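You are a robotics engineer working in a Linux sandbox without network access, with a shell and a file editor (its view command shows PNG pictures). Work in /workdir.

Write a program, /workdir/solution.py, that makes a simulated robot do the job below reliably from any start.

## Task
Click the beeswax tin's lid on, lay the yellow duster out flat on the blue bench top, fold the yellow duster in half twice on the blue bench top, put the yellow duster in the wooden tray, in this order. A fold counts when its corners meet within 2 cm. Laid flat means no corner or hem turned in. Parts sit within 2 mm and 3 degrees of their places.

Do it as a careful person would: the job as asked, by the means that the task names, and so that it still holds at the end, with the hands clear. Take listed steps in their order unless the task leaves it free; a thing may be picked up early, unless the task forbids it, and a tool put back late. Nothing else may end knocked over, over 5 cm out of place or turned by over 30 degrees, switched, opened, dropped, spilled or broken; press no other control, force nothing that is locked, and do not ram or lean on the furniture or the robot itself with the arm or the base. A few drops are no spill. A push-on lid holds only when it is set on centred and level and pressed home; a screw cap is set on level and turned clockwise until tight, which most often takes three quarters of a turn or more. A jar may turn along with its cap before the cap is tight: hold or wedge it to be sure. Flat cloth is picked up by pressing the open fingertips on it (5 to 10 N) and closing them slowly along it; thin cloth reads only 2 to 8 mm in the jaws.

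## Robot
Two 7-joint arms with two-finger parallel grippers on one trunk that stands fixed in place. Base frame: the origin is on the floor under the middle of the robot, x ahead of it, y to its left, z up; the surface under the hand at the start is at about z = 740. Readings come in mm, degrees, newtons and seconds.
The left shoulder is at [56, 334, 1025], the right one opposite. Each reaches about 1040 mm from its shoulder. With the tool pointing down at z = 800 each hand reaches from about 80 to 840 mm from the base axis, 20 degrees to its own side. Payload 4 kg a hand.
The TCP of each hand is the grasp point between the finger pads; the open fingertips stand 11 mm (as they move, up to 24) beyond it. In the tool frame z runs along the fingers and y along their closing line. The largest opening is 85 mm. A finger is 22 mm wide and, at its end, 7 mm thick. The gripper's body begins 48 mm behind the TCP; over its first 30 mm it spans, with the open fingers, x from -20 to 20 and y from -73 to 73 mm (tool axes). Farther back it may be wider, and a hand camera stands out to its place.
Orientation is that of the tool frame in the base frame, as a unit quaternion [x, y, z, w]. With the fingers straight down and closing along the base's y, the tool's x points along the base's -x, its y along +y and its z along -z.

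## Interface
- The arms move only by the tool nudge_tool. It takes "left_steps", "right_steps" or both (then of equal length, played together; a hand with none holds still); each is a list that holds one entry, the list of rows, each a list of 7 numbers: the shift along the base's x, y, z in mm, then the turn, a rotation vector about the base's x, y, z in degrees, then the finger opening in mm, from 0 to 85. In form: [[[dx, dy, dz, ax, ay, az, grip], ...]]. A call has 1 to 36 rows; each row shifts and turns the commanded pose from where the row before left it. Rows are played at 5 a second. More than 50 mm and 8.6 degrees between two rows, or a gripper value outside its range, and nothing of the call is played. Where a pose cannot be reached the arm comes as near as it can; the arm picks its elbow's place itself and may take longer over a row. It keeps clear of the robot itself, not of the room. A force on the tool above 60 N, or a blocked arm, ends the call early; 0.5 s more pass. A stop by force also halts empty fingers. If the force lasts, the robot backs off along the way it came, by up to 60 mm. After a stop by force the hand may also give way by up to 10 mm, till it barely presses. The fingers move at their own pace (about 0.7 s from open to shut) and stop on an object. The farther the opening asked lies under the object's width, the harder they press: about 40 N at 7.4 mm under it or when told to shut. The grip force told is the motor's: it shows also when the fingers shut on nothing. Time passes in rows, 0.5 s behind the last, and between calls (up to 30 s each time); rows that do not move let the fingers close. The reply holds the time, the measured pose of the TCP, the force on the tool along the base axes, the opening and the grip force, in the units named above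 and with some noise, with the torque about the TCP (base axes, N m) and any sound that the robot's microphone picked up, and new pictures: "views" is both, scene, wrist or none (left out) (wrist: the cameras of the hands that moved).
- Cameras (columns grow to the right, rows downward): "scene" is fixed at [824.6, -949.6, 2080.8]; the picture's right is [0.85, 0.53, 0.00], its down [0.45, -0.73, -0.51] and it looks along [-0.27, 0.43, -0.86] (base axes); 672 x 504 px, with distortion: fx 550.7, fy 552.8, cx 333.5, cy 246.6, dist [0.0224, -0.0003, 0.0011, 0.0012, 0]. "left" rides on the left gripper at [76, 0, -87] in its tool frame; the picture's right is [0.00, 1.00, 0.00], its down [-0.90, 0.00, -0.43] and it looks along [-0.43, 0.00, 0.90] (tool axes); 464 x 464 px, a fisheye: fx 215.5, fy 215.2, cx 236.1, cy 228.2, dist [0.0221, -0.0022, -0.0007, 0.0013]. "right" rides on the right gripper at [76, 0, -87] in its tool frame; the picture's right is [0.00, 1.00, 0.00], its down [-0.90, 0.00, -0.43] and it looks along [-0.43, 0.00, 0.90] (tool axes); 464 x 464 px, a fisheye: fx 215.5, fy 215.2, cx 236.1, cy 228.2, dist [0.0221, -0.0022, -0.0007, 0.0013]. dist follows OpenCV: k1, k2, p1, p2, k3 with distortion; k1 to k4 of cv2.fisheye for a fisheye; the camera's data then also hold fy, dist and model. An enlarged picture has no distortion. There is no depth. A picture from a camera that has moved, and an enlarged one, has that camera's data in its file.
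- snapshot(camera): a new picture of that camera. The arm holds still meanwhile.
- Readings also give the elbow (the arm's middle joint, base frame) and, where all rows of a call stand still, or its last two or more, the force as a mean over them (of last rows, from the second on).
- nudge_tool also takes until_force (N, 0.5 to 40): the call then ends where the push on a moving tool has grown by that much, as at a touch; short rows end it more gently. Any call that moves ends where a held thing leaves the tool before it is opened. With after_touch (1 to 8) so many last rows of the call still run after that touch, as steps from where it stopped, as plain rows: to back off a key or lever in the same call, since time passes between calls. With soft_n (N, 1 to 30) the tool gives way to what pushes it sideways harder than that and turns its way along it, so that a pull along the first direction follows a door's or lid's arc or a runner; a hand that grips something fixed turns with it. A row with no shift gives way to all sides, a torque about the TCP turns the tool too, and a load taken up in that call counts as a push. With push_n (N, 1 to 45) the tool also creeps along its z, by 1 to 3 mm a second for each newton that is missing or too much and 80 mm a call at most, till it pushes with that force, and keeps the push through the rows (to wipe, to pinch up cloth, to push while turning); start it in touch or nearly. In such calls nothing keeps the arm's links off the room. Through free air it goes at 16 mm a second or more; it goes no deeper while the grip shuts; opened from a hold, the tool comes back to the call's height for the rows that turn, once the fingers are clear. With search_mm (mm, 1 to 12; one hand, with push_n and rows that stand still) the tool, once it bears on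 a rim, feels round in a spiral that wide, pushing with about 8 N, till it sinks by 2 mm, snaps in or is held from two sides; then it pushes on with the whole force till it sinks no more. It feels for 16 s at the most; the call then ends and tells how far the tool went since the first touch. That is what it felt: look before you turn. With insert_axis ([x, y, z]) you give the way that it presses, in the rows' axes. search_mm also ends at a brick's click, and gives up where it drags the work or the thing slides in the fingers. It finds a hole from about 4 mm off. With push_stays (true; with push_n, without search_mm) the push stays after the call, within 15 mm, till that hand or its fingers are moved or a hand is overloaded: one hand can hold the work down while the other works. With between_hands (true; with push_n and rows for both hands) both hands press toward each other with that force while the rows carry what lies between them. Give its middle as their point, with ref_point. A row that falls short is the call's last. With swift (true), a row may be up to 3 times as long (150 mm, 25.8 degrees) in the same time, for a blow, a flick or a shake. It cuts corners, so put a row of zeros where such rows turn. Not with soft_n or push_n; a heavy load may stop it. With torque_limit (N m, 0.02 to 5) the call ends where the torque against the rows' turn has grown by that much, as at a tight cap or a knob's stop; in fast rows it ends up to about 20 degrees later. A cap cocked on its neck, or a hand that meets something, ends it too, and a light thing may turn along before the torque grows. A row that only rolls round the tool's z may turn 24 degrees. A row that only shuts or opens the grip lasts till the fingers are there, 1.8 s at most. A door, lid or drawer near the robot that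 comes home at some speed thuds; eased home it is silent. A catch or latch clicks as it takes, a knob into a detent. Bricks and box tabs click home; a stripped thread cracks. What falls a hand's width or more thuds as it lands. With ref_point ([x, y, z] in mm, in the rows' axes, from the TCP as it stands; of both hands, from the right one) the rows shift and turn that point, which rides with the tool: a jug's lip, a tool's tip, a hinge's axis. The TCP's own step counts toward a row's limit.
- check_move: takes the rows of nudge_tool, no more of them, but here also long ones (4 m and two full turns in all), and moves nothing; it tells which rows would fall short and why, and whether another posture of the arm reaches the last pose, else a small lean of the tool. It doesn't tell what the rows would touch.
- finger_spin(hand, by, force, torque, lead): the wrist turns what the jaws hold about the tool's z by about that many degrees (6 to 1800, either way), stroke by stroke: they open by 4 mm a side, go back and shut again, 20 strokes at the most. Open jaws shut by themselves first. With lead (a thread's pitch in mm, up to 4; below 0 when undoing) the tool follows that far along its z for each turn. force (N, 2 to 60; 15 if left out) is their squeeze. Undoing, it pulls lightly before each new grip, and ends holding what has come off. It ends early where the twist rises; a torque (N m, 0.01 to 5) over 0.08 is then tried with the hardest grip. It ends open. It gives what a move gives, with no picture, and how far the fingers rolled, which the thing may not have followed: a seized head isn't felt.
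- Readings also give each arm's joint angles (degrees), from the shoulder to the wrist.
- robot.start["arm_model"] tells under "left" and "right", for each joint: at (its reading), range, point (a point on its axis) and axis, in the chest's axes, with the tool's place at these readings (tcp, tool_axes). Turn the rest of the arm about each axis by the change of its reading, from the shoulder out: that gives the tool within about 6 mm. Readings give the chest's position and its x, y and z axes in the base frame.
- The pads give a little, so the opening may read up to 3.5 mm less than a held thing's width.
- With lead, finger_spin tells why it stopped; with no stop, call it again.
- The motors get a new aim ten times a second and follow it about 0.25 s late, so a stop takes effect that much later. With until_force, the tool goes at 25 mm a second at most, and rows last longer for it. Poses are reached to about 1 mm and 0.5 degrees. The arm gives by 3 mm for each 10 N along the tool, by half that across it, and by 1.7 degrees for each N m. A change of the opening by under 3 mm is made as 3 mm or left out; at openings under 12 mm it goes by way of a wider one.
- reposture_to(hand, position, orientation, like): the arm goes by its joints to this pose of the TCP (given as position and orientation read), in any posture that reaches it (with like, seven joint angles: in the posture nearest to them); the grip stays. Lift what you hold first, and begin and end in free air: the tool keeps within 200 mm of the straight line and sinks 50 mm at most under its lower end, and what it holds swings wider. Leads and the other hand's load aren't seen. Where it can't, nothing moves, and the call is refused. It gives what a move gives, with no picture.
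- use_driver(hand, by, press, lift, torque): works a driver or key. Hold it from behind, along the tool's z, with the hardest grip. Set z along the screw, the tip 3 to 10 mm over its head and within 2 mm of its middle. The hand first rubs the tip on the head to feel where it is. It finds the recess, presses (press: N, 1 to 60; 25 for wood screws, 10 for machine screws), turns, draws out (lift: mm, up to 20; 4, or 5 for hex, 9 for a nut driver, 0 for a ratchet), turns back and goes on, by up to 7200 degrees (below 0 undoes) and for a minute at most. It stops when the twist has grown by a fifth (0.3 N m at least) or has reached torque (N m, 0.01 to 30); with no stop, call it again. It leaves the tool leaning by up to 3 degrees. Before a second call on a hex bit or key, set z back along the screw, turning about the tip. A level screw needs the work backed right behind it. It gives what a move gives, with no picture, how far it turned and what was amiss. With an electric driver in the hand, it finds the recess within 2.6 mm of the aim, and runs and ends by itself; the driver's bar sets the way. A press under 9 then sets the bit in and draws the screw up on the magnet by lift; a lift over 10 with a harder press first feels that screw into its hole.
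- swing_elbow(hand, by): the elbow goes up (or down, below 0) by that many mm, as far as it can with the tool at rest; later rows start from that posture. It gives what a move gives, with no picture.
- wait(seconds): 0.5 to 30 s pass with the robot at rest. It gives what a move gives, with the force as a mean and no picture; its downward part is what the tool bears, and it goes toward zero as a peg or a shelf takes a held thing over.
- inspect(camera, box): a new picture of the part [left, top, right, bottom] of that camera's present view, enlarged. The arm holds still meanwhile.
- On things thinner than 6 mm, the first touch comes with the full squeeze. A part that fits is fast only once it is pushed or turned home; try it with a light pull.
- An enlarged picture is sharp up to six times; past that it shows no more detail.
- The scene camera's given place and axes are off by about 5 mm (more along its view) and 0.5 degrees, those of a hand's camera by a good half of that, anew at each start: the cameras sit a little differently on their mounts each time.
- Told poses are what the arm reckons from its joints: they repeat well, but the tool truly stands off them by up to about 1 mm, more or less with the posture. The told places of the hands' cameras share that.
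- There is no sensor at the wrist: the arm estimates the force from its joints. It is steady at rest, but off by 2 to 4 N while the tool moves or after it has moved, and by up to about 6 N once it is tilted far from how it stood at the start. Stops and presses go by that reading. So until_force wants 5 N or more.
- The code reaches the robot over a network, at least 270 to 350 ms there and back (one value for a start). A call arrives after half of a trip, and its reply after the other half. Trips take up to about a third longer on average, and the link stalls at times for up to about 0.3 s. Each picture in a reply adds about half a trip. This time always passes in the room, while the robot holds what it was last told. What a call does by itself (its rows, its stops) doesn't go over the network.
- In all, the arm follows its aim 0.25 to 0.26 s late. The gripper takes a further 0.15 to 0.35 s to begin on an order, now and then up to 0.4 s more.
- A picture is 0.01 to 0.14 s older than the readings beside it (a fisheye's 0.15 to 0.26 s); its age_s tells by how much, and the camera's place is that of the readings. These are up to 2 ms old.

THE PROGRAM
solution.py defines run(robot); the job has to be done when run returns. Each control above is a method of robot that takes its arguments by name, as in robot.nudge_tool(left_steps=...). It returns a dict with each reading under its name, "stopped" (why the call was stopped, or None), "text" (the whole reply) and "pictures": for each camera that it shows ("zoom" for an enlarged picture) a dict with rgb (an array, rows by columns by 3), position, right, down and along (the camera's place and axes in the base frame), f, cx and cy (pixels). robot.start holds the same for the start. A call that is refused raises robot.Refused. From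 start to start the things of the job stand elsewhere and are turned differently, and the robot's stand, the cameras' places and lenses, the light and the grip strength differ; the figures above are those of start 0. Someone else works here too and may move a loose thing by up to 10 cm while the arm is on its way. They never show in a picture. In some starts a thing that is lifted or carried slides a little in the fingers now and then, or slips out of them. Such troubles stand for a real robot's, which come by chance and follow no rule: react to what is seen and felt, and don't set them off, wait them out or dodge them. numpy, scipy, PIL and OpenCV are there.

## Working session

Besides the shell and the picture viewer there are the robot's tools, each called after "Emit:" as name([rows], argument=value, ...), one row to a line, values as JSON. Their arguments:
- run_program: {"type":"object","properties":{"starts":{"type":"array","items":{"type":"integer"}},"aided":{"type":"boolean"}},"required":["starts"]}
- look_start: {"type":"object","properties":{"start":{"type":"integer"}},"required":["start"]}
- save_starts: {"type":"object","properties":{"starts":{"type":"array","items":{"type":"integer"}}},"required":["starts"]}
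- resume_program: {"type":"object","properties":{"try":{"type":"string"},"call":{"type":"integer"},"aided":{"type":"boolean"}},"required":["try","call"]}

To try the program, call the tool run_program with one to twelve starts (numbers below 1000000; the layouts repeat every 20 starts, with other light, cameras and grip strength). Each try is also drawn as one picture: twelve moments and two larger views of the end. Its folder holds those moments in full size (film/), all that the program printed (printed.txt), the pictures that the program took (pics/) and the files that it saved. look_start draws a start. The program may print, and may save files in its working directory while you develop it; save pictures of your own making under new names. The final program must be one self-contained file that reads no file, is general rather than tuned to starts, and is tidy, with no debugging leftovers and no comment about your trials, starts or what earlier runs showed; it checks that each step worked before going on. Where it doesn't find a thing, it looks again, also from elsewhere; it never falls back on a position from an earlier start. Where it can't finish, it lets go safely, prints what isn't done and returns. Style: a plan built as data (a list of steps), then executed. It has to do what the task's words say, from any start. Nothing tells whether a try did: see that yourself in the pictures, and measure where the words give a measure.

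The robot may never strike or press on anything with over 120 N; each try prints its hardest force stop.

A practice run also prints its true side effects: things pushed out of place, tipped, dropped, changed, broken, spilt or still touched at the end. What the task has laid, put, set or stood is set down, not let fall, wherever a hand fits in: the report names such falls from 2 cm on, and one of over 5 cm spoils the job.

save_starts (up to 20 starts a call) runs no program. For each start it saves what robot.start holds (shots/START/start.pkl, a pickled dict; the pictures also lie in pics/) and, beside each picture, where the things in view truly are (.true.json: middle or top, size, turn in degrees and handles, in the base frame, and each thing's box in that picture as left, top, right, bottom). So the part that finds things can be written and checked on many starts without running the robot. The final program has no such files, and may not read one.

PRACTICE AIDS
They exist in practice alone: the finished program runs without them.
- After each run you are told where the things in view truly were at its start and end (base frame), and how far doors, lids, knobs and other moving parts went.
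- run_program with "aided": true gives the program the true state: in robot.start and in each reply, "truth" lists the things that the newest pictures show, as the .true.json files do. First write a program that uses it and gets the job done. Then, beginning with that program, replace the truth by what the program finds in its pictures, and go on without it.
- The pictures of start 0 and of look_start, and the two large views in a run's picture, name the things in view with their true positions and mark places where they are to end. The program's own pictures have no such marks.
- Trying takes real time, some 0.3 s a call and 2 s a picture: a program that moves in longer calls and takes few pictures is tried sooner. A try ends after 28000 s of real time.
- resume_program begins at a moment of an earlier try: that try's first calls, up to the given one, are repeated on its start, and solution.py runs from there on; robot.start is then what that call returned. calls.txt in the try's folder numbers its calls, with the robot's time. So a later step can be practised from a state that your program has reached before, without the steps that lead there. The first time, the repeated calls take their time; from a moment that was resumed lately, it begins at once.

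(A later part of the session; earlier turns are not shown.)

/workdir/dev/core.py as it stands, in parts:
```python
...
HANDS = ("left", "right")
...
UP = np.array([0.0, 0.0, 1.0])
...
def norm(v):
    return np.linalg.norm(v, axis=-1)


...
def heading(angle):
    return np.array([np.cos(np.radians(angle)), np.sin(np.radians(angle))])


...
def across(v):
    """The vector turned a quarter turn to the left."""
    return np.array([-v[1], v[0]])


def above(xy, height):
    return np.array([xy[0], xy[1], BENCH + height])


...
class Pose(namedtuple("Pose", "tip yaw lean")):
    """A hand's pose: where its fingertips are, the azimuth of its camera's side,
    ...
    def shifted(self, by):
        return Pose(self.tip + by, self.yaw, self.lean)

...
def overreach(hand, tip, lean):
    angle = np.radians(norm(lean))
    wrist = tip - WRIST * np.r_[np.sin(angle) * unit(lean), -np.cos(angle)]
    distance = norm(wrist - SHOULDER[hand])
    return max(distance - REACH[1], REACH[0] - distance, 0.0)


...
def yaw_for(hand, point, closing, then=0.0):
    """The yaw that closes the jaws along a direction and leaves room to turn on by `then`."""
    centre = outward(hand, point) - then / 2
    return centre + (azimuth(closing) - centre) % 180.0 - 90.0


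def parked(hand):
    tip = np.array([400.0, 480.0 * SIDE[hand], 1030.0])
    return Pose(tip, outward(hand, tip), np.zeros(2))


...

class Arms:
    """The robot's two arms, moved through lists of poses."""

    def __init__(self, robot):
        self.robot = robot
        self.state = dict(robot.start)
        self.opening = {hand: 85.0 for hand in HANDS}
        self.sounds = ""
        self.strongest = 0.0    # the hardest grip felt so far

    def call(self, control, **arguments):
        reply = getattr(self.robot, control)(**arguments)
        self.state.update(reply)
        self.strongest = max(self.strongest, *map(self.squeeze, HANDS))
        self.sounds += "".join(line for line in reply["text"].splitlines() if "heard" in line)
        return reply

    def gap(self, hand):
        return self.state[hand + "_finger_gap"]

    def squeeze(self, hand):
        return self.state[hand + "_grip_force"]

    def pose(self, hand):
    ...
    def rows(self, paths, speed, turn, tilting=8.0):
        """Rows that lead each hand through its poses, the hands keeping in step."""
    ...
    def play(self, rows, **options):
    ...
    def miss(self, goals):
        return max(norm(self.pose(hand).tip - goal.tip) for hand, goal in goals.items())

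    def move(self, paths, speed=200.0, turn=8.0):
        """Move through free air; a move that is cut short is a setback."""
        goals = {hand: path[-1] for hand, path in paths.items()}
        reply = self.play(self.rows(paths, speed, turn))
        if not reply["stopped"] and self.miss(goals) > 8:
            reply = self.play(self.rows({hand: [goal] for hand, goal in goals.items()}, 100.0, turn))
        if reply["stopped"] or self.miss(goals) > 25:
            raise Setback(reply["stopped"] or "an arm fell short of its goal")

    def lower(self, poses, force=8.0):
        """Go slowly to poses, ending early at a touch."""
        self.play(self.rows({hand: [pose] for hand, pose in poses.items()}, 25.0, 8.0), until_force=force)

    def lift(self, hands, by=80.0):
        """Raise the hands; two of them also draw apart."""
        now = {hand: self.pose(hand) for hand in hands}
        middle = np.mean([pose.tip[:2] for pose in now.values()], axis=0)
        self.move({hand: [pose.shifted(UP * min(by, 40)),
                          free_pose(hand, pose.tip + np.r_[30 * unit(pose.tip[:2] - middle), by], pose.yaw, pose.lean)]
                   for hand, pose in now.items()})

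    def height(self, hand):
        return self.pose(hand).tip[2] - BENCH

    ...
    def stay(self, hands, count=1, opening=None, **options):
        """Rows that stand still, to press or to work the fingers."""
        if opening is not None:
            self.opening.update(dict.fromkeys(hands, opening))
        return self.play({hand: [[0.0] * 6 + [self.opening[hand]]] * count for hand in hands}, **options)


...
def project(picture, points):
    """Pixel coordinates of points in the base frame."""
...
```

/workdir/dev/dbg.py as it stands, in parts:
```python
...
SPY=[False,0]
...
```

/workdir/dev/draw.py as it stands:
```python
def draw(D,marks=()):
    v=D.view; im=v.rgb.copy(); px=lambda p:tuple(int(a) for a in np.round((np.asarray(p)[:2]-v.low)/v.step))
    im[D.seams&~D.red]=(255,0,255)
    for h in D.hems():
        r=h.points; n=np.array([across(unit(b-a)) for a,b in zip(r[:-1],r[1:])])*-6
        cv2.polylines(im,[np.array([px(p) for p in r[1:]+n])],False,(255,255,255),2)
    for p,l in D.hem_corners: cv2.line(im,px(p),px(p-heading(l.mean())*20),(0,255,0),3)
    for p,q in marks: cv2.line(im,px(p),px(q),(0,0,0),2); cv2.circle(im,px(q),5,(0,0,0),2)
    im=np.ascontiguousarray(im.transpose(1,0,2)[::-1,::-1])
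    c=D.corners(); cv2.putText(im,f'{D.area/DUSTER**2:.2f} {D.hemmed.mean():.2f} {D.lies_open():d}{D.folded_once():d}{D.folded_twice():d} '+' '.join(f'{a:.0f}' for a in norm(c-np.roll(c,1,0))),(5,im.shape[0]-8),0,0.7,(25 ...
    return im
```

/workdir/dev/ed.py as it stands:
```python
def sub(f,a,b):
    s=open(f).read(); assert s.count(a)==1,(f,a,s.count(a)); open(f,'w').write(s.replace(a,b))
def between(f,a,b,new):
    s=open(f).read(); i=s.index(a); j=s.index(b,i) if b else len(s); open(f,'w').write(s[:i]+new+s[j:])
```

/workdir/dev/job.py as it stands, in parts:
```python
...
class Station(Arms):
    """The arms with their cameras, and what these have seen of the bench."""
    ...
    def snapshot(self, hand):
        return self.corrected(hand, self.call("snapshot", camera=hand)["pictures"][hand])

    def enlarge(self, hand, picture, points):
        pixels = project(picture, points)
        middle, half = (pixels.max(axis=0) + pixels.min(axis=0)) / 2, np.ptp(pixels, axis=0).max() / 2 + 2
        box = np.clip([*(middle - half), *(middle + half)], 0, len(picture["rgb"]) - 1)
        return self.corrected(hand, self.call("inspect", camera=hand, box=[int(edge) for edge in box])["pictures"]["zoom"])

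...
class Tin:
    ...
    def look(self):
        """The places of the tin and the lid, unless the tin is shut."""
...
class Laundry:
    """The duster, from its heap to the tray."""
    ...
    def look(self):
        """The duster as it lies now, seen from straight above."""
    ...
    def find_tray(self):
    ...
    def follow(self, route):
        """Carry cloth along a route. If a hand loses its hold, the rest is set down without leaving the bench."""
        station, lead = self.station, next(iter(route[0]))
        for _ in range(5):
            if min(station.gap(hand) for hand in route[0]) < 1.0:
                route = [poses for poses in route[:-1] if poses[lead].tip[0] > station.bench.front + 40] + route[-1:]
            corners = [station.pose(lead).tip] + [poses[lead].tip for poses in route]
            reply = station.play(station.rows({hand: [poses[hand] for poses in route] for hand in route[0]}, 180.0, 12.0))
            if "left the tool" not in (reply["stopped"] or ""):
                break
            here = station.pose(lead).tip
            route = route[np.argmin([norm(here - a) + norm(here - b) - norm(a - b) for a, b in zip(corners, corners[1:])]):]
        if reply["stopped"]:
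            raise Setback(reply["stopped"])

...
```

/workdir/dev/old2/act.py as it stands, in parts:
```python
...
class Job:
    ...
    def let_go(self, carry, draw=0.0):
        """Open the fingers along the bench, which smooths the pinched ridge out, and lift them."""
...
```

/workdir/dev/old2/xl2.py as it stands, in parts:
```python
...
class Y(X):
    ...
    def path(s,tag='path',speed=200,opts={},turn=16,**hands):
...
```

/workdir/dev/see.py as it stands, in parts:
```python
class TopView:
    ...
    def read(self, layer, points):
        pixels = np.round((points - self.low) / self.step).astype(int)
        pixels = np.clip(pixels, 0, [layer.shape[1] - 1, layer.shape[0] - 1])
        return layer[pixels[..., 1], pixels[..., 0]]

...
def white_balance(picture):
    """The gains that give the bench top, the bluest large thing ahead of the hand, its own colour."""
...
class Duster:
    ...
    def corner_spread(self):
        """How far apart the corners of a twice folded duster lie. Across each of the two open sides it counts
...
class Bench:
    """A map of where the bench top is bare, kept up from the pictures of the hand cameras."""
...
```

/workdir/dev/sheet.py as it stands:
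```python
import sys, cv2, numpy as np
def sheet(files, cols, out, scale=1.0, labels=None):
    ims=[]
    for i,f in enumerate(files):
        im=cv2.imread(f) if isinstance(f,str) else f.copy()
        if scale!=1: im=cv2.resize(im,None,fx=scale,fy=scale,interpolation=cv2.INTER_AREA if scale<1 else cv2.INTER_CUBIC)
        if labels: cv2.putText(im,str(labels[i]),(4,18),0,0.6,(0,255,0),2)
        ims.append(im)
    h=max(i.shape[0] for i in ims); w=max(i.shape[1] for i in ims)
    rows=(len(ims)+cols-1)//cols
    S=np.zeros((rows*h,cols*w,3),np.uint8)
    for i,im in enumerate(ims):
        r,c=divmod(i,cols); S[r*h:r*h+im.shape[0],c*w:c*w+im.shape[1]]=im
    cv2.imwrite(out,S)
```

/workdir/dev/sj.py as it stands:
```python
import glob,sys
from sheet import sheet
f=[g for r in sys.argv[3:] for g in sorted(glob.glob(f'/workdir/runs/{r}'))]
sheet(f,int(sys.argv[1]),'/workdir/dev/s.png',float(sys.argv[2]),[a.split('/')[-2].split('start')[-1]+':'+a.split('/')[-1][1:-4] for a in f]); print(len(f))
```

```bash
cd /workdir/dev; cat > x5.py <<'E'

def show(st,tag,hand='left'):
    st.snapshot(hand)
    c=np.array(TRUTH['yellow duster']['own_corners'],float)[[2,3,0,1]]
    print(tag,'t',st.state['time'],'gap',st.gap('right'),st.squeeze('right'),'corners',c.astype(int).tolist(),'rel',np.round((c-c.mean(0))[:,:2].T).tolist(),'max %.0f'%max(norm(a-b) for a in c for b in c))
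def scene(st,tag,m,w=50):
    pic=SC[0]; u=project(pic,m)
    box=[int(v) for v in np.clip([u[0]-w,u[1]-w*.75,u[0]+w,u[1]+w*.75],0,[671,503,671,503])]
    im=st.call('inspect',camera='scene',box=box)['pictures']['zoom']['rgb']; SPY[1]+=1
    cv2.imwrite(f"x_s{SPY[1]:02d}_{tag}.jpg",im[...,::-1])
def side(st,tag,x,y):
    pic=st.snapshot('left')
    z=st.enlarge('left',pic,np.array([[x-55,y,740],[x+55,y,740],[x,y,812.]]))
    SPY[1]+=1; cv2.imwrite(f"x_s{SPY[1]:02d}_{tag}.jpg",z['rgb'][::-1,::-1,::-1])
    c=np.array(TRUTH['yellow duster']['own_corners'],float)[[2,3,0,1]]
    print(tag,'gap',st.gap('right'),st.squeeze('right'),'x',c[:,0].tolist(),'h %.1f'%st.height('right'))
SC=[]
def trial(robot,depth=74,opening=80.,slant=0,lead=.5,push=7.5,along=0,stage=None,tilt=0,peek=True):
    st=Station(robot); R=['right']; st.strongest=35
    SC.append(st.call('snapshot',camera='scene')['pictures']['scene'])
    w=heading(180); spine=np.array([546.,42+along]); point=spine+w*depth
    mid=point-w*opening*lead
    lean=np.array([0,float(slant)])
    P=Pose(above(mid,4-0.0014*opening**2+0.19*abs(slant)),90.,lean)
    st.opening['right']=opening; st.opening['left']=85.
    V=Pose(np.array([point[0]+15,215,768.]),90.,np.array([0,-48.]))
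    st.move({'right':[P.shifted(UP*90),P.shifted(UP*30)],'left':[V.shifted(UP*90),V] if peek else [parked('left')]*2},[300,200],16)
    st.lower({'right':P},10.); st.stay(R,5,push_n=push)
    shares=((0.35,1),(0.35,-1),(0.2,1),(0.08,-1),(0.02,1),(0,-1))
    to=stage or 0.
    st.opening['right']=to
    st.play({'right':[[*(w*(opening-to)*lead*s),0.1*k,0,0,0,to] for s,k in shares]},push_n=push)
    if not stage and st.gap('right')>20: st.stay(R,4,push_n=push)
    if peek: side(st,'shut',point[0]+15,125)
    if stage:
        Q=st.pose('right'); g=st.gap('right')
        foot=Q.tip-np.r_[w,0]*(g/2+4)
        t=np.radians(tilt); ax=np.r_[w*np.cos(t),np.sin(t)]
        Q2=Pose(foot+ax*(g/2+4)+UP*3,90.,lean+w*tilt)
        st.move({'right':[Q2]},60,6)
        if peek: side(st,'tilted',point[0]+15,125)
        st.opening['right']=0.
        st.play({'right':[[*(-ax*(g-5)/2*s),0,0,0,0] for s in (0,0.3,0.5,0.2,0,0)]})
        if peek: side(st,'squeezed',point[0]+15,125)
    else:
        st.play({'right':[[0,0,4+0.3*push,0,0,0,0],[0]*7]})
    for _ in range(2):
        if st.squeeze('right')<26:
            st.stay(R,1,max(st.gap('right')+.5,4.)); st.stay(R,1,0.)
    if peek:
        side(st,'held',point[0]+15,125)
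        st.move({'left':[V.shifted(UP*120)]},300,16)
    tray=np.array([486.,-325]); way=heading(-94); gate=tray-way*170
    def at(xy,h,share,ln=0.):
        a=-94*share; Rm=Rotation.from_euler('z',a,degrees=True)
        return Pose(above(xy,h+0.19*abs(slant)),90+a,Rm.apply(np.r_[lean+w*max(tilt,ln),0])[:2])
    route=[at(point+(gate-point)*p,h,s) for p,h,s in ((0,30,0),(.35,34,.5),(.7,52,.85),(1,85,1))]+[at(tray-way*80,85,1)]
    end=tray+way*(165/2-depth+20)
    route+=[at(end-way*20,41,1,18),at(end,23,1,22)]
    st.play(st.rows({'right':route},180.,12.))
    st.stay(R,1,st.gap('right')+20)
    st.move({'right':[st.pose('right').shifted(np.r_[way*34,10])]},80); st.lift(R,170)
    show(st,'END','right'); scene(st,'end',np.r_[tray,760],45)
def run(robot):
    try: trial(robot,**PAR)
    except Exception: print(traceback.format_exc())
E
cat > go.sh <<'E'
#!/bin/bash
cd /workdir/dev; echo "PAR=dict($1)" > par.py; ./mk.sh core.py see.py plan.py job.py draw.py dbg.py ${2:-x5.py} par.py; python3 -m py_compile ../solution.py
E
chmod +x go.sh; ./go.sh "slant=30"; python3 - <<'E'
import sys; sys.path.insert(0,'/workdir'); import os; os.chdir('/tmp')
from solution import *
for tip,lean in (((512,42,740),(0,30)),((486,-353,770),(30,-2+22)),((487,215,768),(0,-48))):
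    print(overreach('right',np.array(tip,float),np.array(lean,float)),overreach('left',np.array(tip,float),np.array(lean,float)))
E
```

```text
0.0 0.0
0.0 129.3545847005654
195.83380512608142 0.0
```

Emit:
resume_program(try="045_start41", call=123, aided=true)

```text
start 41: the program ran to its end; ended at 269 s after 17 calls; force stops 0; side effects: none; picture: runs/048_start41/film.png
truly, at the start (base frame, mm): beeswax tin middle [406.0, 381.0, 754.0], turned -22.0 degrees; beeswax lid middle [425.0, 507.0, 745.0], turned -43.0 degrees; yellow duster middle [431.0, -94.0, 761.0], its own corners [[470.0, -41.0, 741.0], [548.0, -124.0, 747.0], [393.0, -53.0, 784.0], [352.0, -20.0, 741.0]], 22% lying open; blue bench top top [628.0, -10.0, 740.0], turned -90.0 degrees; duster tray top [483.0, -326.0, 745.0], turned -95.0 degrees
truly, at the end (base frame, mm): beeswax tin middle [406.0, 381.0, 754.0], turned -22.0 degrees; beeswax lid middle [425.0, 507.0, 745.0], turned -43.0 degrees; yellow duster middle [482.0, -318.0, 751.0], its own corners [[551.0, -231.0, 748.0], [554.0, -224.0, 746.0], [569.0, -253.0, 746.0], [546.0, -235.0, 750.0]], 26% lying open; blue bench top top [628.0, -10.0, 740.0], turned -90.0 degrees; duster tray top [483.0, -326.0, 745.0], turned -95.0 degrees; wooden tray middle [483.0, -326.0, 755.0], turned -95.0 degrees; folded pink t-shirt middle [755.0, -435.0, 771.0], turned -89.0 degrees; folded pink t-shirt middle [765.0, -431.0, 750.0], turned -91.0 degrees; wash basket middle [793.0, 420.0, 777.0], turned -90.0 degrees; pink t-shirt middle [798.0, 425.0, 776.0], its own corners (two of the hem, then the upper outer ends) [[728.0, 423.0, 746.0], [789.0, 424.0, 746.0], [828.0, 329.0, 745.0], [741.0, 506.0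, 749.0]], the middle of its top edge [883.0, 427.0, 747.0], 19% lying open
shut gap 8.1 32.1 x [379.0, 371.0, 376.0, 385.0] h 8.1
held gap 7.3 29.3 x [378.0, 370.0, 375.0, 384.0] h 8.6
END t 268.0 gap 26.7 0.0 corners [[569, -253, 746], [546, -235, 750], [551, -231, 748], [554, -224, 746]] rel [[14.0, -9.0, -4.0, -1.0], [-17.0, 1.0, 5.0, 12.0]] max 33
```

```bash
cd /workdir/dev; python3 sj.py 3 0.7 '048_start41/x_s*.jpg'
```

```text
3
```

View /workdir/dev/s.png

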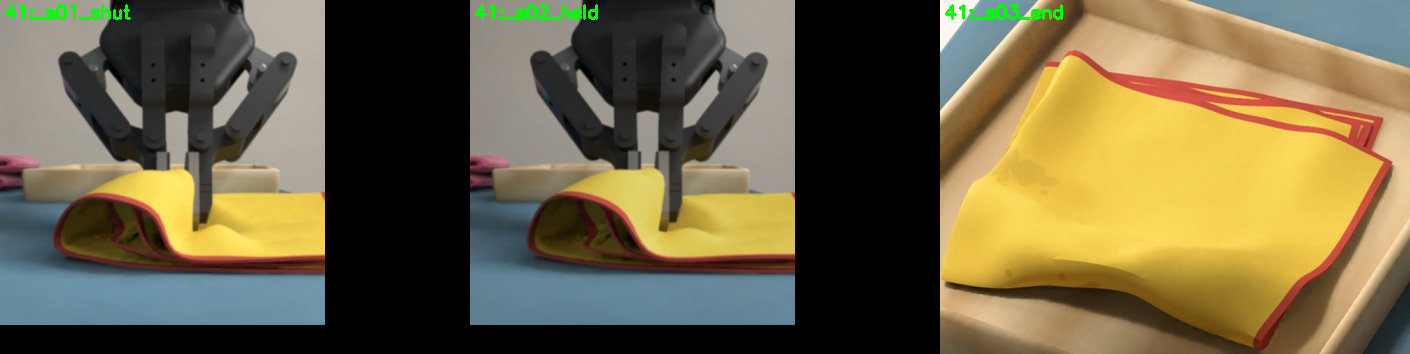

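```bash
cd /workdir/dev; python3 - <<'E'
from ed import *
sub('x5.py',"tilt=0,peek=True):","tilt=0,peek=True,crease=0):")
sub('x5.py',"""    st.move({'right':[P.shifted(UP*90),P.shifted(UP*30)],""","""    if crease:
        st.opening['right']=78.
        C=lambda dy,h: Pose(above(spine+w*9+[0,dy],h),0.,np.zeros(2))
        st.move({'right':[C(-30,120),C(-30,30)],'left':[V.shifted(UP*90),V]},[300,200],16); side(st,'before',point[0]+15,125)
        for dy in (0,-30,30):
            st.move({'right':[C(dy,30)]}); st.lower({'right':C(dy,-6)},10.); st.stay(R,4,push_n=crease)
            if dy==0: side(st,'pressed',point[0]+15,125)
            st.lift(R,35)
        side(st,'creased',point[0]+15,125); print('top',TRUTH['yellow duster']['top_z'],TRUTH['yellow duster']['corners'])
        st.opening['right']=opening
        st.move({'right':[P.shifted(UP*50),P.shifted(UP*30)]},200,16)
    else: st.move({'right':[P.shifted(UP*90),P.shifted(UP*30)],""")
sub('x5.py',"    to=stage or 0.\n","    to=stage or 0.\n    if peek: side(st,'pinned',point[0]+15,125)\n")
E
./go.sh "crease=18"
```

```text
(no output)
```

Emit:
resume_program(try="045_start41", call=123, aided=true)

```text
start 41: the program ran to its end; ended at 255 s after 10 calls; force stops 0; side effects: none; picture: runs/049_start41/film.png
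truly, at the start (base frame, mm): beeswax tin middle [406.0, 381.0, 754.0], turned -22.0 degrees; beeswax lid middle [425.0, 507.0, 745.0], turned -43.0 degrees; yellow duster middle [431.0, -94.0, 761.0], its own corners [[470.0, -41.0, 741.0], [548.0, -124.0, 747.0], [393.0, -53.0, 784.0], [352.0, -20.0, 741.0]], 22% lying open; blue bench top top [628.0, -10.0, 740.0], turned -90.0 degrees; duster tray top [483.0, -326.0, 745.0], turned -95.0 degrees
truly, at the end (base frame, mm): beeswax tin middle [406.0, 381.0, 754.0], turned -22.0 degrees; yellow duster middle [459.0, 42.0, 744.0], its own corners [[378.0, 118.0, 741.0], [387.0, 124.0, 741.0], [388.0, 128.0, 748.0], [376.0, 115.0, 742.0]], 26% lying open; blue bench top top [628.0, -10.0, 740.0], turned -90.0 degrees; duster tray top [483.0, -326.0, 745.0], turned -95.0 degrees; wash basket middle [793.0, 420.0, 777.0], turned -90.0 degrees; pink t-shirt middle [798.0, 425.0, 776.0], its own corners (two of the hem, then the upper outer ends) [[728.0, 423.0, 746.0], [789.0, 424.0, 746.0], [828.0, 329.0, 745.0], [741.0, 506.0, 749.0]], the middle of its top edge [883.0, 427.0, 747.0], 19% lying open; wooden tray middle [483.0, -326.0, 755.0], turned -95.0 degrees
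before gap 78.0 0.1 x [380.0, 373.0, 378.0, 387.0] h 30.4
pressed gap 79.9 8.1 x [391.0, 377.0, 379.0, 387.0] h -6.4
Traceback (most recent call last):
  File "solution.py", line 1637, in run
    try: trial(robot,**PAR)
         ~~~~~^^^^^^^^^^^^^
  File "solution.py", line 1594, in trial
    st.lift(R,35)
    ~~~~~~~^^^^^^
  File "solution.py", line 261, in lift
    self.move({hand: [pose.shifted(UP * min(by, 40)),
    ~~~~~~~~~^^^^^^^^^^^^^^^^^^^^^^^^^^^^^^^^^^^^^^^^
  File "solution.py", line 251, in move
    raise Setback(reply["stopped"] or "an arm fell short of its goal")
<run_path>.Setback: stopped in row 2 (right hand): the held thing left the tool; the commanded pose is now the measured one
```

```bash
cd /workdir/dev; python3 sj.py 4 0.7 '049_start41/x_s*.jpg'
```

```text
2
```

View /workdir/dev/s.png

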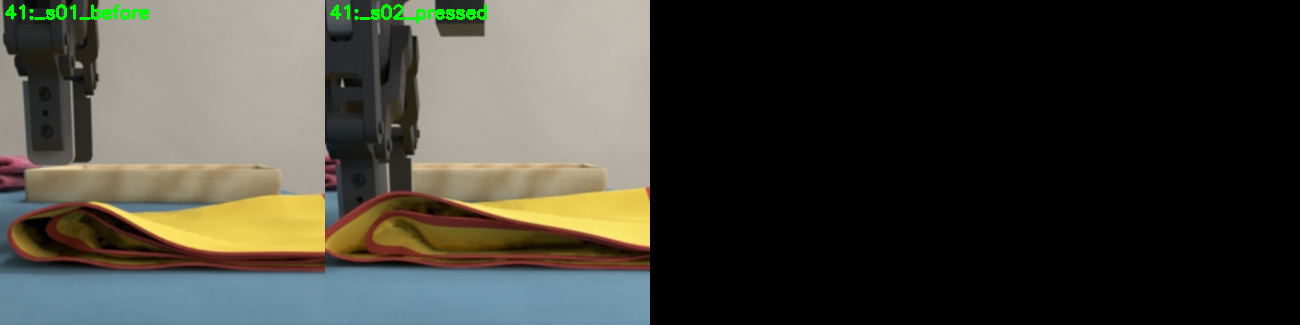

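```bash
cd /workdir/dev; python3 - <<'E'
from ed import *
sub('core.py','''        reply = self.play(self.rows(paths, speed, turn))
        if not reply["stopped"] and self.miss(goals) > 8:
''','''        reply = self.play(self.rows(paths, speed, turn))
        if let_go(reply) or not reply["stopped"] and self.miss(goals) > 8:
''')
sub('core.py','''class Arms:
''','''def let_go(reply):
    """Whether a call ended only because something slipped from between the fingers."""
    return "left the tool" in (reply["stopped"] or "")


class Arms:
''')
sub('job.py','''            if "left the tool" not in (reply["stopped"] or ""):''','''            if not let_go(reply):''')
sub('x5.py',"""    show(st,'END','right'); scene(st,'end',np.r_[tray,760],45)
""","""    st.bench=B; L=Laundry(st); L.place=tray
    for h,sweep,back,press,op in strokes+[None]*0:
        L.seen=None; D=L.look(); show(st,'LOOK','right'); scene(st,'end',np.r_[tray,760],45)
        print('   seen',D.corner_spread(),'top',TRUTH['yellow duster']['top_z'])
        o=D.outline; sidew=across(way); u=o@way; v=o@sidew
        hem=v.max() if D.hemmed[v>v.max()-12].mean()>D.hemmed[v<v.min()+12].mean() else v.min(); sg=np.sign(v.mean()-hem)
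        vc=hem+sg*(22+op/2); nose=np.mean([u[abs(v-vv)<8].max() for vv in (vc-op/2,vc+op/2)]); print('   nose',[u[abs(v-vv)<8].max() for vv in (vc-op/2,vc+op/2)],'hem',u.min())
        S=lambda b,hh: Pose(above(way*(nose-b)+sidew*vc,5+hh-(0.0014*op**2-1)),yaw_for('right',tray,sidew),np.zeros(2))
        st.opening['right']=op
        st.move({'right':[S(back,120),S(back,55)]},[300,200],16)
        st.move({'right':[S(back,h),S(back+sweep,h)]},[80,40]); scene(st,'rolled',np.r_[tray,760],45)
        if press: st.lower({'right':S(back+sweep,-2)},8.); st.stay(R,3,push_n=press)
        st.lift(R,70)
    L.seen=None; D=L.look(); show(st,'END','right'); scene(st,'end',np.r_[tray,760],45); print('   seen',D.corner_spread(),'top',TRUTH['yellow duster']['top_z'])
""")
sub('x5.py',"peek=True,crease=0):","peek=False,crease=0,strokes=[]):")
sub('x5.py',"    w=heading(180);","""    for h in HANDS: st.gains[h]*=white_balance(st.snapshot(h))
    B=Bench([st.snapshot(h) for h in HANDS]); B.front=330.; B.ends=np.array([-608.,588])
    w=heading(180);""")
sub('x5.py',"st.lift(R,170)","st.lift(R)")
E
./go.sh "strokes=[(14,20,8,0,60.),(8,20,6,0,60.),(8,20,6,10,60.)]"
```

```text
(no output)
```

Emit:
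resume_program(try="045_start41", call=123, aided=true)

```text
start 41: the program ran to its end; ended at 306 s after 49 calls; force stops 0; side effects: none; picture: runs/050_start41/film.png
truly, at the start (base frame, mm): beeswax tin middle [406.0, 381.0, 754.0], turned -22.0 degrees; beeswax lid middle [425.0, 507.0, 745.0], turned -43.0 degrees; yellow duster middle [431.0, -94.0, 761.0], its own corners [[470.0, -41.0, 741.0], [548.0, -124.0, 747.0], [393.0, -53.0, 784.0], [352.0, -20.0, 741.0]], 22% lying open; blue bench top top [628.0, -10.0, 740.0], turned -90.0 degrees; duster tray top [483.0, -326.0, 745.0], turned -95.0 degrees
truly, at the end (base frame, mm): beeswax tin middle [406.0, 381.0, 754.0], turned -22.0 degrees; beeswax lid middle [425.0, 507.0, 745.0], turned -43.0 degrees; yellow duster middle [483.0, -304.0, 750.0], its own corners [[549.0, -215.0, 747.0], [553.0, -215.0, 746.0], [560.0, -227.0, 753.0], [542.0, -215.0, 749.0]], 26% lying open; blue bench top top [628.0, -10.0, 740.0], turned -90.0 degrees; duster tray top [483.0, -326.0, 745.0], turned -95.0 degrees; wooden tray middle [483.0, -326.0, 755.0], turned -95.0 degrees
LOOK t 268.3 gap 84.8 0.0 corners [[569, -259, 752], [553, -246, 750], [559, -243, 748], [563, -242, 746]] rel [[8.0, -8.0, -2.0, 2.0], [-12.0, 2.0, 4.0, 6.0]] max 21
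   seen 26.32757873040021 top 775.0
   nose [np.float64(371.53479729339045), np.float64(371.5184073651436)] hem 197.63928420924879
LOOK t 279.1 gap 84.8 0.1 corners [[568, -255, 752], [552, -242, 750], [558, -239, 748], [562, -238, 746]] rel [[8.0, -8.0, -2.0, 2.0], [-12.0, 2.0, 4.0, 6.0]] max 21
   seen 27.70481257185165 top 774.0
   nose [np.float64(368.66634125793496), np.float64(367.1107004788557)] hem 194.3469097895488
LOOK t 289.8 gap 84.8 0.1 corners [[565, -242, 752], [548, -230, 750], [554, -226, 748], [557, -225, 746]] rel [[9.0, -8.0, -2.0, 1.0], [-11.0, 1.0, 5.0, 6.0]] max 21
   seen 27.48283434898115 top 771.0
   nose [np.float64(362.6099894852975), np.float64(353.80281563995123)] hem 181.08363143302253
END t 303.8 gap 84.8 0.2 corners [[560, -227, 753], [542, -215, 749], [549, -215, 747], [553, -215, 746]] rel [[9.0, -9.0, -2.0, 2.0], [-9.0, 3.0, 3.0, 3.0]] max 22
   seen 34.58696072230584 top 772.0
```

```bash
cd /workdir/dev; python3 sj.py 4 0.62 '050_start41/x_s*.jpg'
```

```text
7
```

View /workdir/dev/s.png

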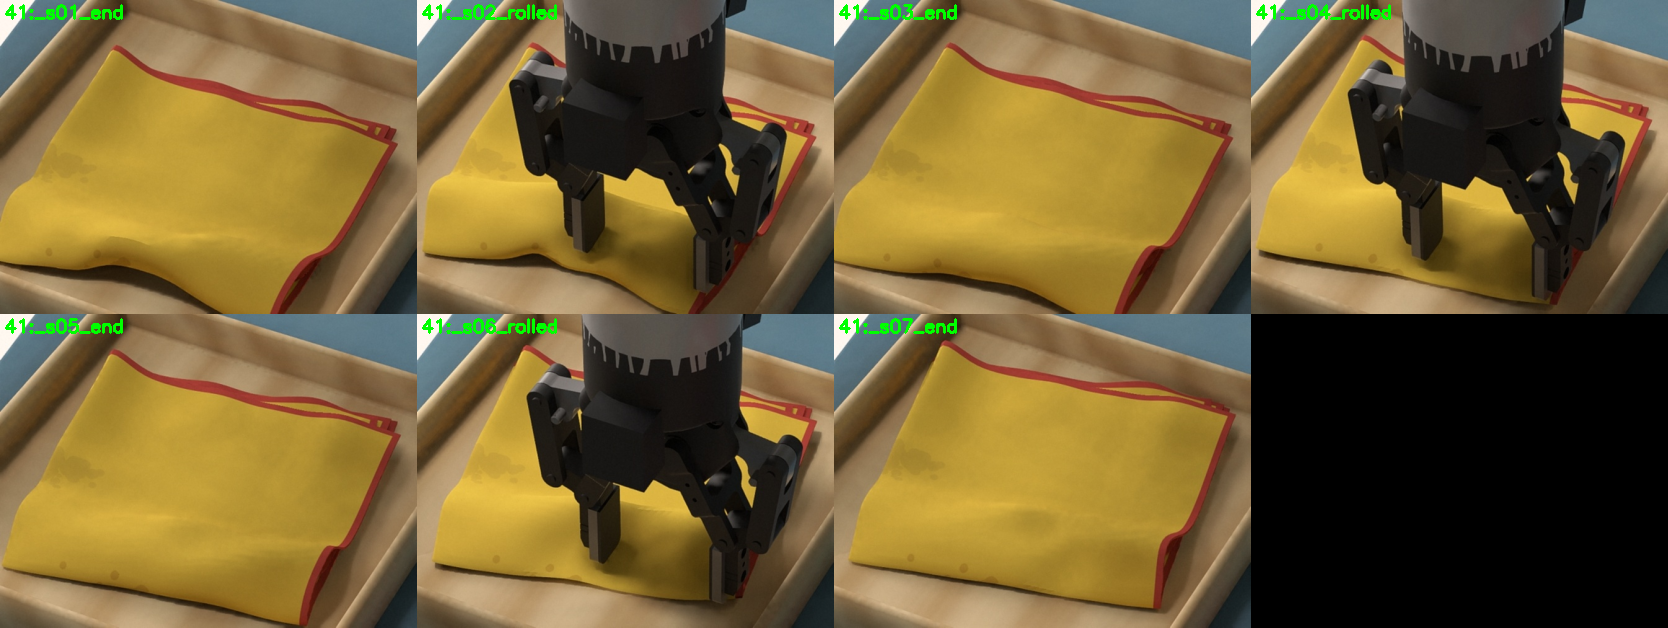

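```bash
cd /workdir/dev; python3 - <<'E'
from ed import *
s=open('x5.py').read(); i=s.index("    for h,sweep,back,press,op in strokes"); j=s.index("    L.seen=None; D=L.look(); show(st,'END'")
s=s[:i]+"""    for kind,h,over,back,press,op in strokes:
        L.seen=None; D=L.look(); show(st,'LOOK','right'); scene(st,'end',np.r_[tray,760],45)
        T=find_tray(L.picture,D.centre); print('   seen',D.corner_spread(),'top',TRUTH['yellow duster']['top_z'],T)
        ways=[heading(T.yaw+a) for a in (0,90,180,270)]; o=D.outline
        hemmed=[D.hemmed[o@a>(o@a).max()-14].mean() for a in ways]
        k=max(range(4),key=lambda i:hemmed[i]+hemmed[i-1]); a,b=sorted((ways[k],ways[k-1]),key=lambda a:-abs(a[1]))
        if kind=='side': a,b=b,a
        u=(o-T.centre)@a; v=(o-T.centre)@b
        vc=v.max()-22-op/2; nose=np.mean([u[abs(v-vv)<8].min() for vv in (vc-op/2,vc+op/2)]); room=(116 if kind=='len' else 111)-u[v>v.max()-50].max()
        print('   ',kind,'nose',[u[abs(v-vv)<8].min() for vv in (vc-op/2,vc+op/2)],'room',room)
        S=lambda d,hh: Pose(above(T.centre+a*(nose+d)+b*vc,5+hh-(0.0014*op**2-1)),yaw_for('right',tray,b),np.zeros(2))
        st.opening['right']=op; sweep=room+over
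        st.move({'right':[S(back,120),S(back,55)]},[300,200],16)
        st.move({'right':[S(back,h),S(back+sweep,h)]},[80,40]); scene(st,'rolled',np.r_[tray,760],45)
        if press: st.lower({'right':S(back+sweep,-2)},8.); st.stay(R,3,push_n=press)
        st.lift(R,70)
"""+s[j:]
open('x5.py','w').write(s)
E
./go.sh "strokes=[('len',7,22,8,0,60.),('side',5,18,10,0,60.),('len',7,20,8,10,60.)]"
```

```text
(no output)
```

Emit:
resume_program(try="045_start41", call=123, aided=true)

```text
start 41: the program ran to its end; ended at 310 s after 49 calls; force stops 0; side effects: none; picture: runs/051_start41/film.png
truly, at the start (base frame, mm): beeswax tin middle [406.0, 381.0, 754.0], turned -22.0 degrees; beeswax lid middle [425.0, 507.0, 745.0], turned -43.0 degrees; yellow duster middle [431.0, -94.0, 761.0], its own corners [[470.0, -41.0, 741.0], [548.0, -124.0, 747.0], [393.0, -53.0, 784.0], [352.0, -20.0, 741.0]], 22% lying open; blue bench top top [628.0, -10.0, 740.0], turned -90.0 degrees; duster tray top [483.0, -326.0, 745.0], turned -95.0 degrees
truly, at the end (base frame, mm): beeswax tin middle [406.0, 381.0, 754.0], turned -22.0 degrees; beeswax lid middle [425.0, 507.0, 745.0], turned -43.0 degrees; yellow duster middle [506.0, -294.0, 750.0], its own corners [[584.0, -218.0, 747.0], [585.0, -218.0, 746.0], [596.0, -232.0, 757.0], [581.0, -218.0, 749.0]], 26% lying open; blue bench top top [628.0, -10.0, 740.0], turned -90.0 degrees; duster tray top [483.0, -326.0, 745.0], turned -95.0 degrees; wooden tray middle [483.0, -326.0, 755.0], turned -95.0 degrees
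LOOK t 270.0 gap 85.3 0.0 corners [[578, -266, 752], [562, -247, 749], [568, -246, 748], [570, -245, 746]] rel [[8.0, -8.0, -2.0, 0.0], [-15.0, 4.0, 5.0, 6.0]] max 25
   seen 28.375048046672077 top 773.0 Tray(centre=array([ 486. , -322.5]), yaw=-4, match=0.704296886920929)
    len nose [np.float64(-82.60428885390196), np.float64(-84.89903762201428)] room 27.461809592879945
LOOK t 282.0 gap 85.3 0.0 corners [[571, -230, 759], [555, -216, 749], [561, -216, 748], [563, -216, 746]] rel [[8.0, -8.0, -2.0, 0.0], [-10.0, 4.0, 4.0, 4.0]] max 23
   seen 29.841001226909942 top 768.0 Tray(centre=array([ 486.8, -320.1]), yaw=-4, match=0.701953113079071)
    side nose [np.float64(-92.61770326321471), np.float64(-100.80061888953497)] room 24.39451335158381
LOOK t 293.1 gap 85.3 0.1 corners [[597, -237, 751], [580, -219, 749], [583, -219, 748], [584, -218, 746]] rel [[11.0, -6.0, -3.0, -2.0], [-14.0, 4.0, 4.0, 5.0]] max 25
   seen 38.48915415984325 top 767.0 Tray(centre=array([ 485.5, -322.7]), yaw=-4, match=0.7046875357627869)
    len nose [np.float64(-59.79579730684474), np.float64(-59.669395865037686)] room -0.7393593678954034
END t 307.3 gap 85.3 0.1 corners [[596, -232, 757], [581, -218, 749], [584, -218, 747], [585, -218, 746]] rel [[10.0, -6.0, -2.0, -2.0], [-10.0, 4.0, 4.0, 4.0]] max 22
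   seen 43.4425647424789 top 771.0
```

```bash
cd /workdir/dev; python3 sj.py 4 0.62 '051_start41/x_s*.jpg'
```

```text
7
```

View /workdir/dev/s.png

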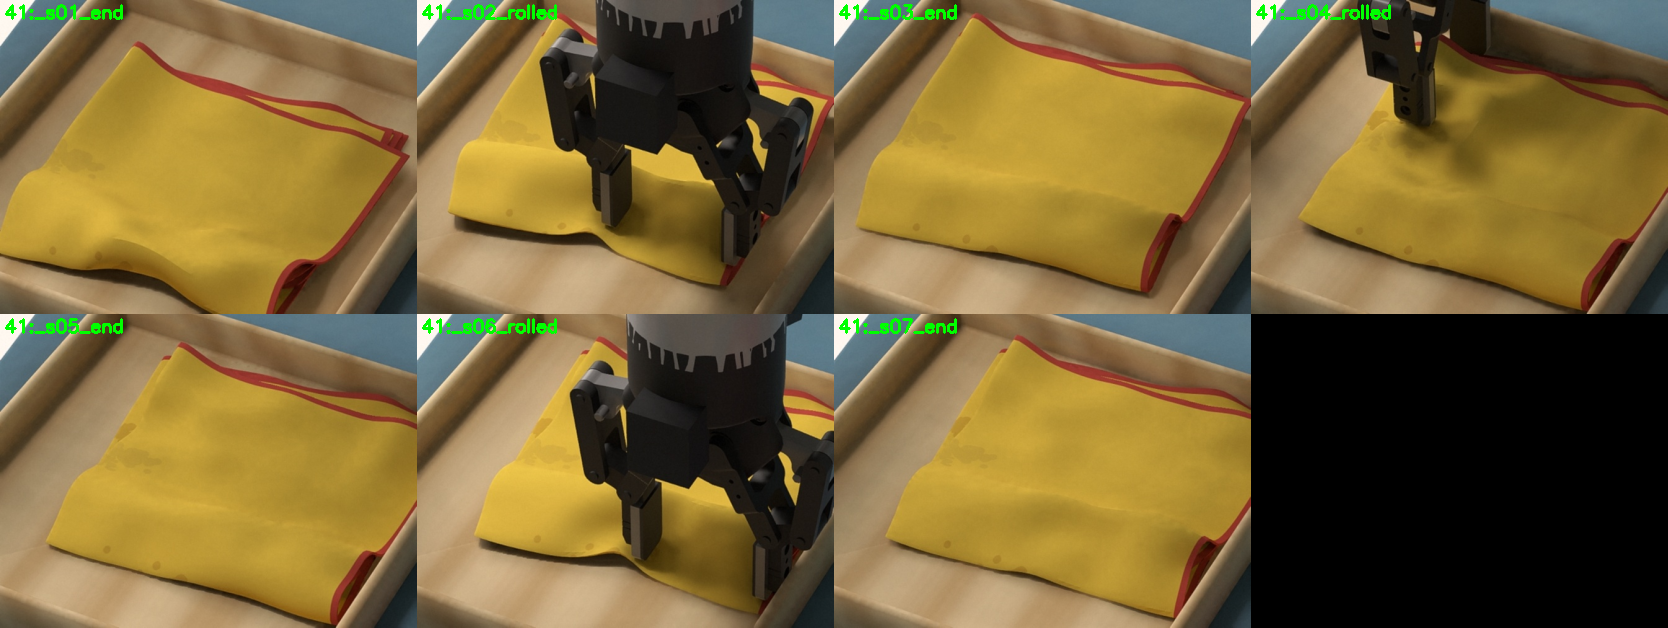

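```bash
cd /workdir/dev; python3 - <<'E'
from ed import *
s=open('x5.py').read(); i=s.index("        u=(o-T.centre)@a; v=(o-T.centre)@b"); j=s.index("    L.seen=None; D=L.look(); show(st,'END'")
s=s[:i]+"""        u=(o-T.centre)@a; v=(o-T.centre)@b
        vc=v.max()-20-op/2-4; hem=u[abs(v-vc)<op/2+10].max(); print('   hem',hem,'vc',vc)
        S=lambda uu,vv,hh: Pose(above(T.centre+a*(uu-11)+b*vv,5+hh-(0.0014*op**2-1)),yaw_for('right',tray,b),np.zeros(2))
        st.opening['right']=op; u0=min(hem,116)-back
        st.move({'right':[S(u0,vc,120),S(u0,vc,30)]},[300,200],16)
        st.lower({'right':S(u0,vc,0)},6.); st.stay(R,3,push_n=press); print('   pressed',st.height('right'),st.state['right_force'])
        d=S(116-over,vc-h,0).tip-S(u0,vc,0).tip
        st.play(st.rows({'right':[st.pose('right').shifted(d)]},30.,8.),push_n=press); print('   slid',st.height('right'),st.state['right_force']); scene(st,'slid',np.r_[tray+a*70+b*70,760],30)
        st.lift(R,70)
"""+s[j:]
s=s.replace("scene(st,'end',np.r_[tray,760],45)","scene(st,'end',np.r_[tray+[30,30],760],45)")
open('x5.py','w').write(s)
E
./go.sh "strokes=[('len',0,2,12,4,30.),('len',8,2,12,4,30.)]"
```

```text
(no output)
```

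Emit:
resume_program(try="045_start41", call=123, aided=true)

```text
start 41: the program ran to its end; ended at 299 s after 42 calls; force stops 0; side effects: none; picture: runs/052_start41/film.png
truly, at the start (base frame, mm): beeswax tin middle [406.0, 381.0, 754.0], turned -22.0 degrees; beeswax lid middle [425.0, 507.0, 745.0], turned -43.0 degrees; yellow duster middle [431.0, -94.0, 761.0], its own corners [[470.0, -41.0, 741.0], [548.0, -124.0, 747.0], [393.0, -53.0, 784.0], [352.0, -20.0, 741.0]], 22% lying open; blue bench top top [628.0, -10.0, 740.0], turned -90.0 degrees; duster tray top [483.0, -326.0, 745.0], turned -95.0 degrees
truly, at the end (base frame, mm): beeswax tin middle [406.0, 381.0, 754.0], turned -22.0 degrees; beeswax lid middle [425.0, 507.0, 745.0], turned -43.0 degrees; yellow duster middle [487.0, -284.0, 751.0], its own corners [[562.0, -210.0, 747.0], [564.0, -210.0, 746.0], [571.0, -213.0, 752.0], [552.0, -209.0, 749.0]], 25% lying open; blue bench top top [628.0, -10.0, 740.0], turned -90.0 degrees; duster tray top [482.0, -320.0, 745.0], turned -94.0 degrees; wooden tray middle [482.0, -320.0, 755.0], turned -94.0 degrees
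LOOK t 267.5 gap 85.3 0.0 corners [[572, -267, 748], [560, -250, 750], [564, -248, 748], [565, -249, 746]] rel [[7.0, -5.0, -1.0, -0.0], [-14.0, 4.0, 6.0, 4.0]] max 21
   seen 29.746277974043828 top 782.0 Tray(centre=array([ 486.3, -321.6]), yaw=-4, match=0.703906238079071)
   hem 84.49708482657869 vc 51.44598814418789
   pressed 10.400045960887269 [-0.1, 0.1, 3.4]
   slid 10.200598300346769 [-1.0, -4.1, 4.2]
LOOK t 282.6 gap 84.8 0.2 corners [[578, -223, 760], [551, -213, 749], [566, -214, 748], [567, -214, 746]] rel [[12.0, -14.0, 0.0, 2.0], [-7.0, 3.0, 2.0, 2.0]] max 31
   seen 36.07413843327834 top 775.0 Tray(centre=array([ 487.1, -317.4]), yaw=-4, match=0.7027344107627869)
   hem 121.94797474192018 vc 56.61932162390421
   pressed 10.400230094338667 [-0.1, -0.1, 3.5]
   slid 10.40004602365616 [1.1, -1.5, 3.2]
END t 296.5 gap 84.8 0.1 corners [[571, -213, 752], [552, -209, 749], [562, -210, 747], [564, -210, 746]] rel [[9.0, -10.0, -0.0, 2.0], [-2.0, 2.0, 0.0, 0.0]] max 20
   seen 26.772248409880294 top 775.0
```

```bash
cd /workdir/dev; python3 sj.py 3 0.7 '052_start41/x_s*.jpg'
```

```text
5
```

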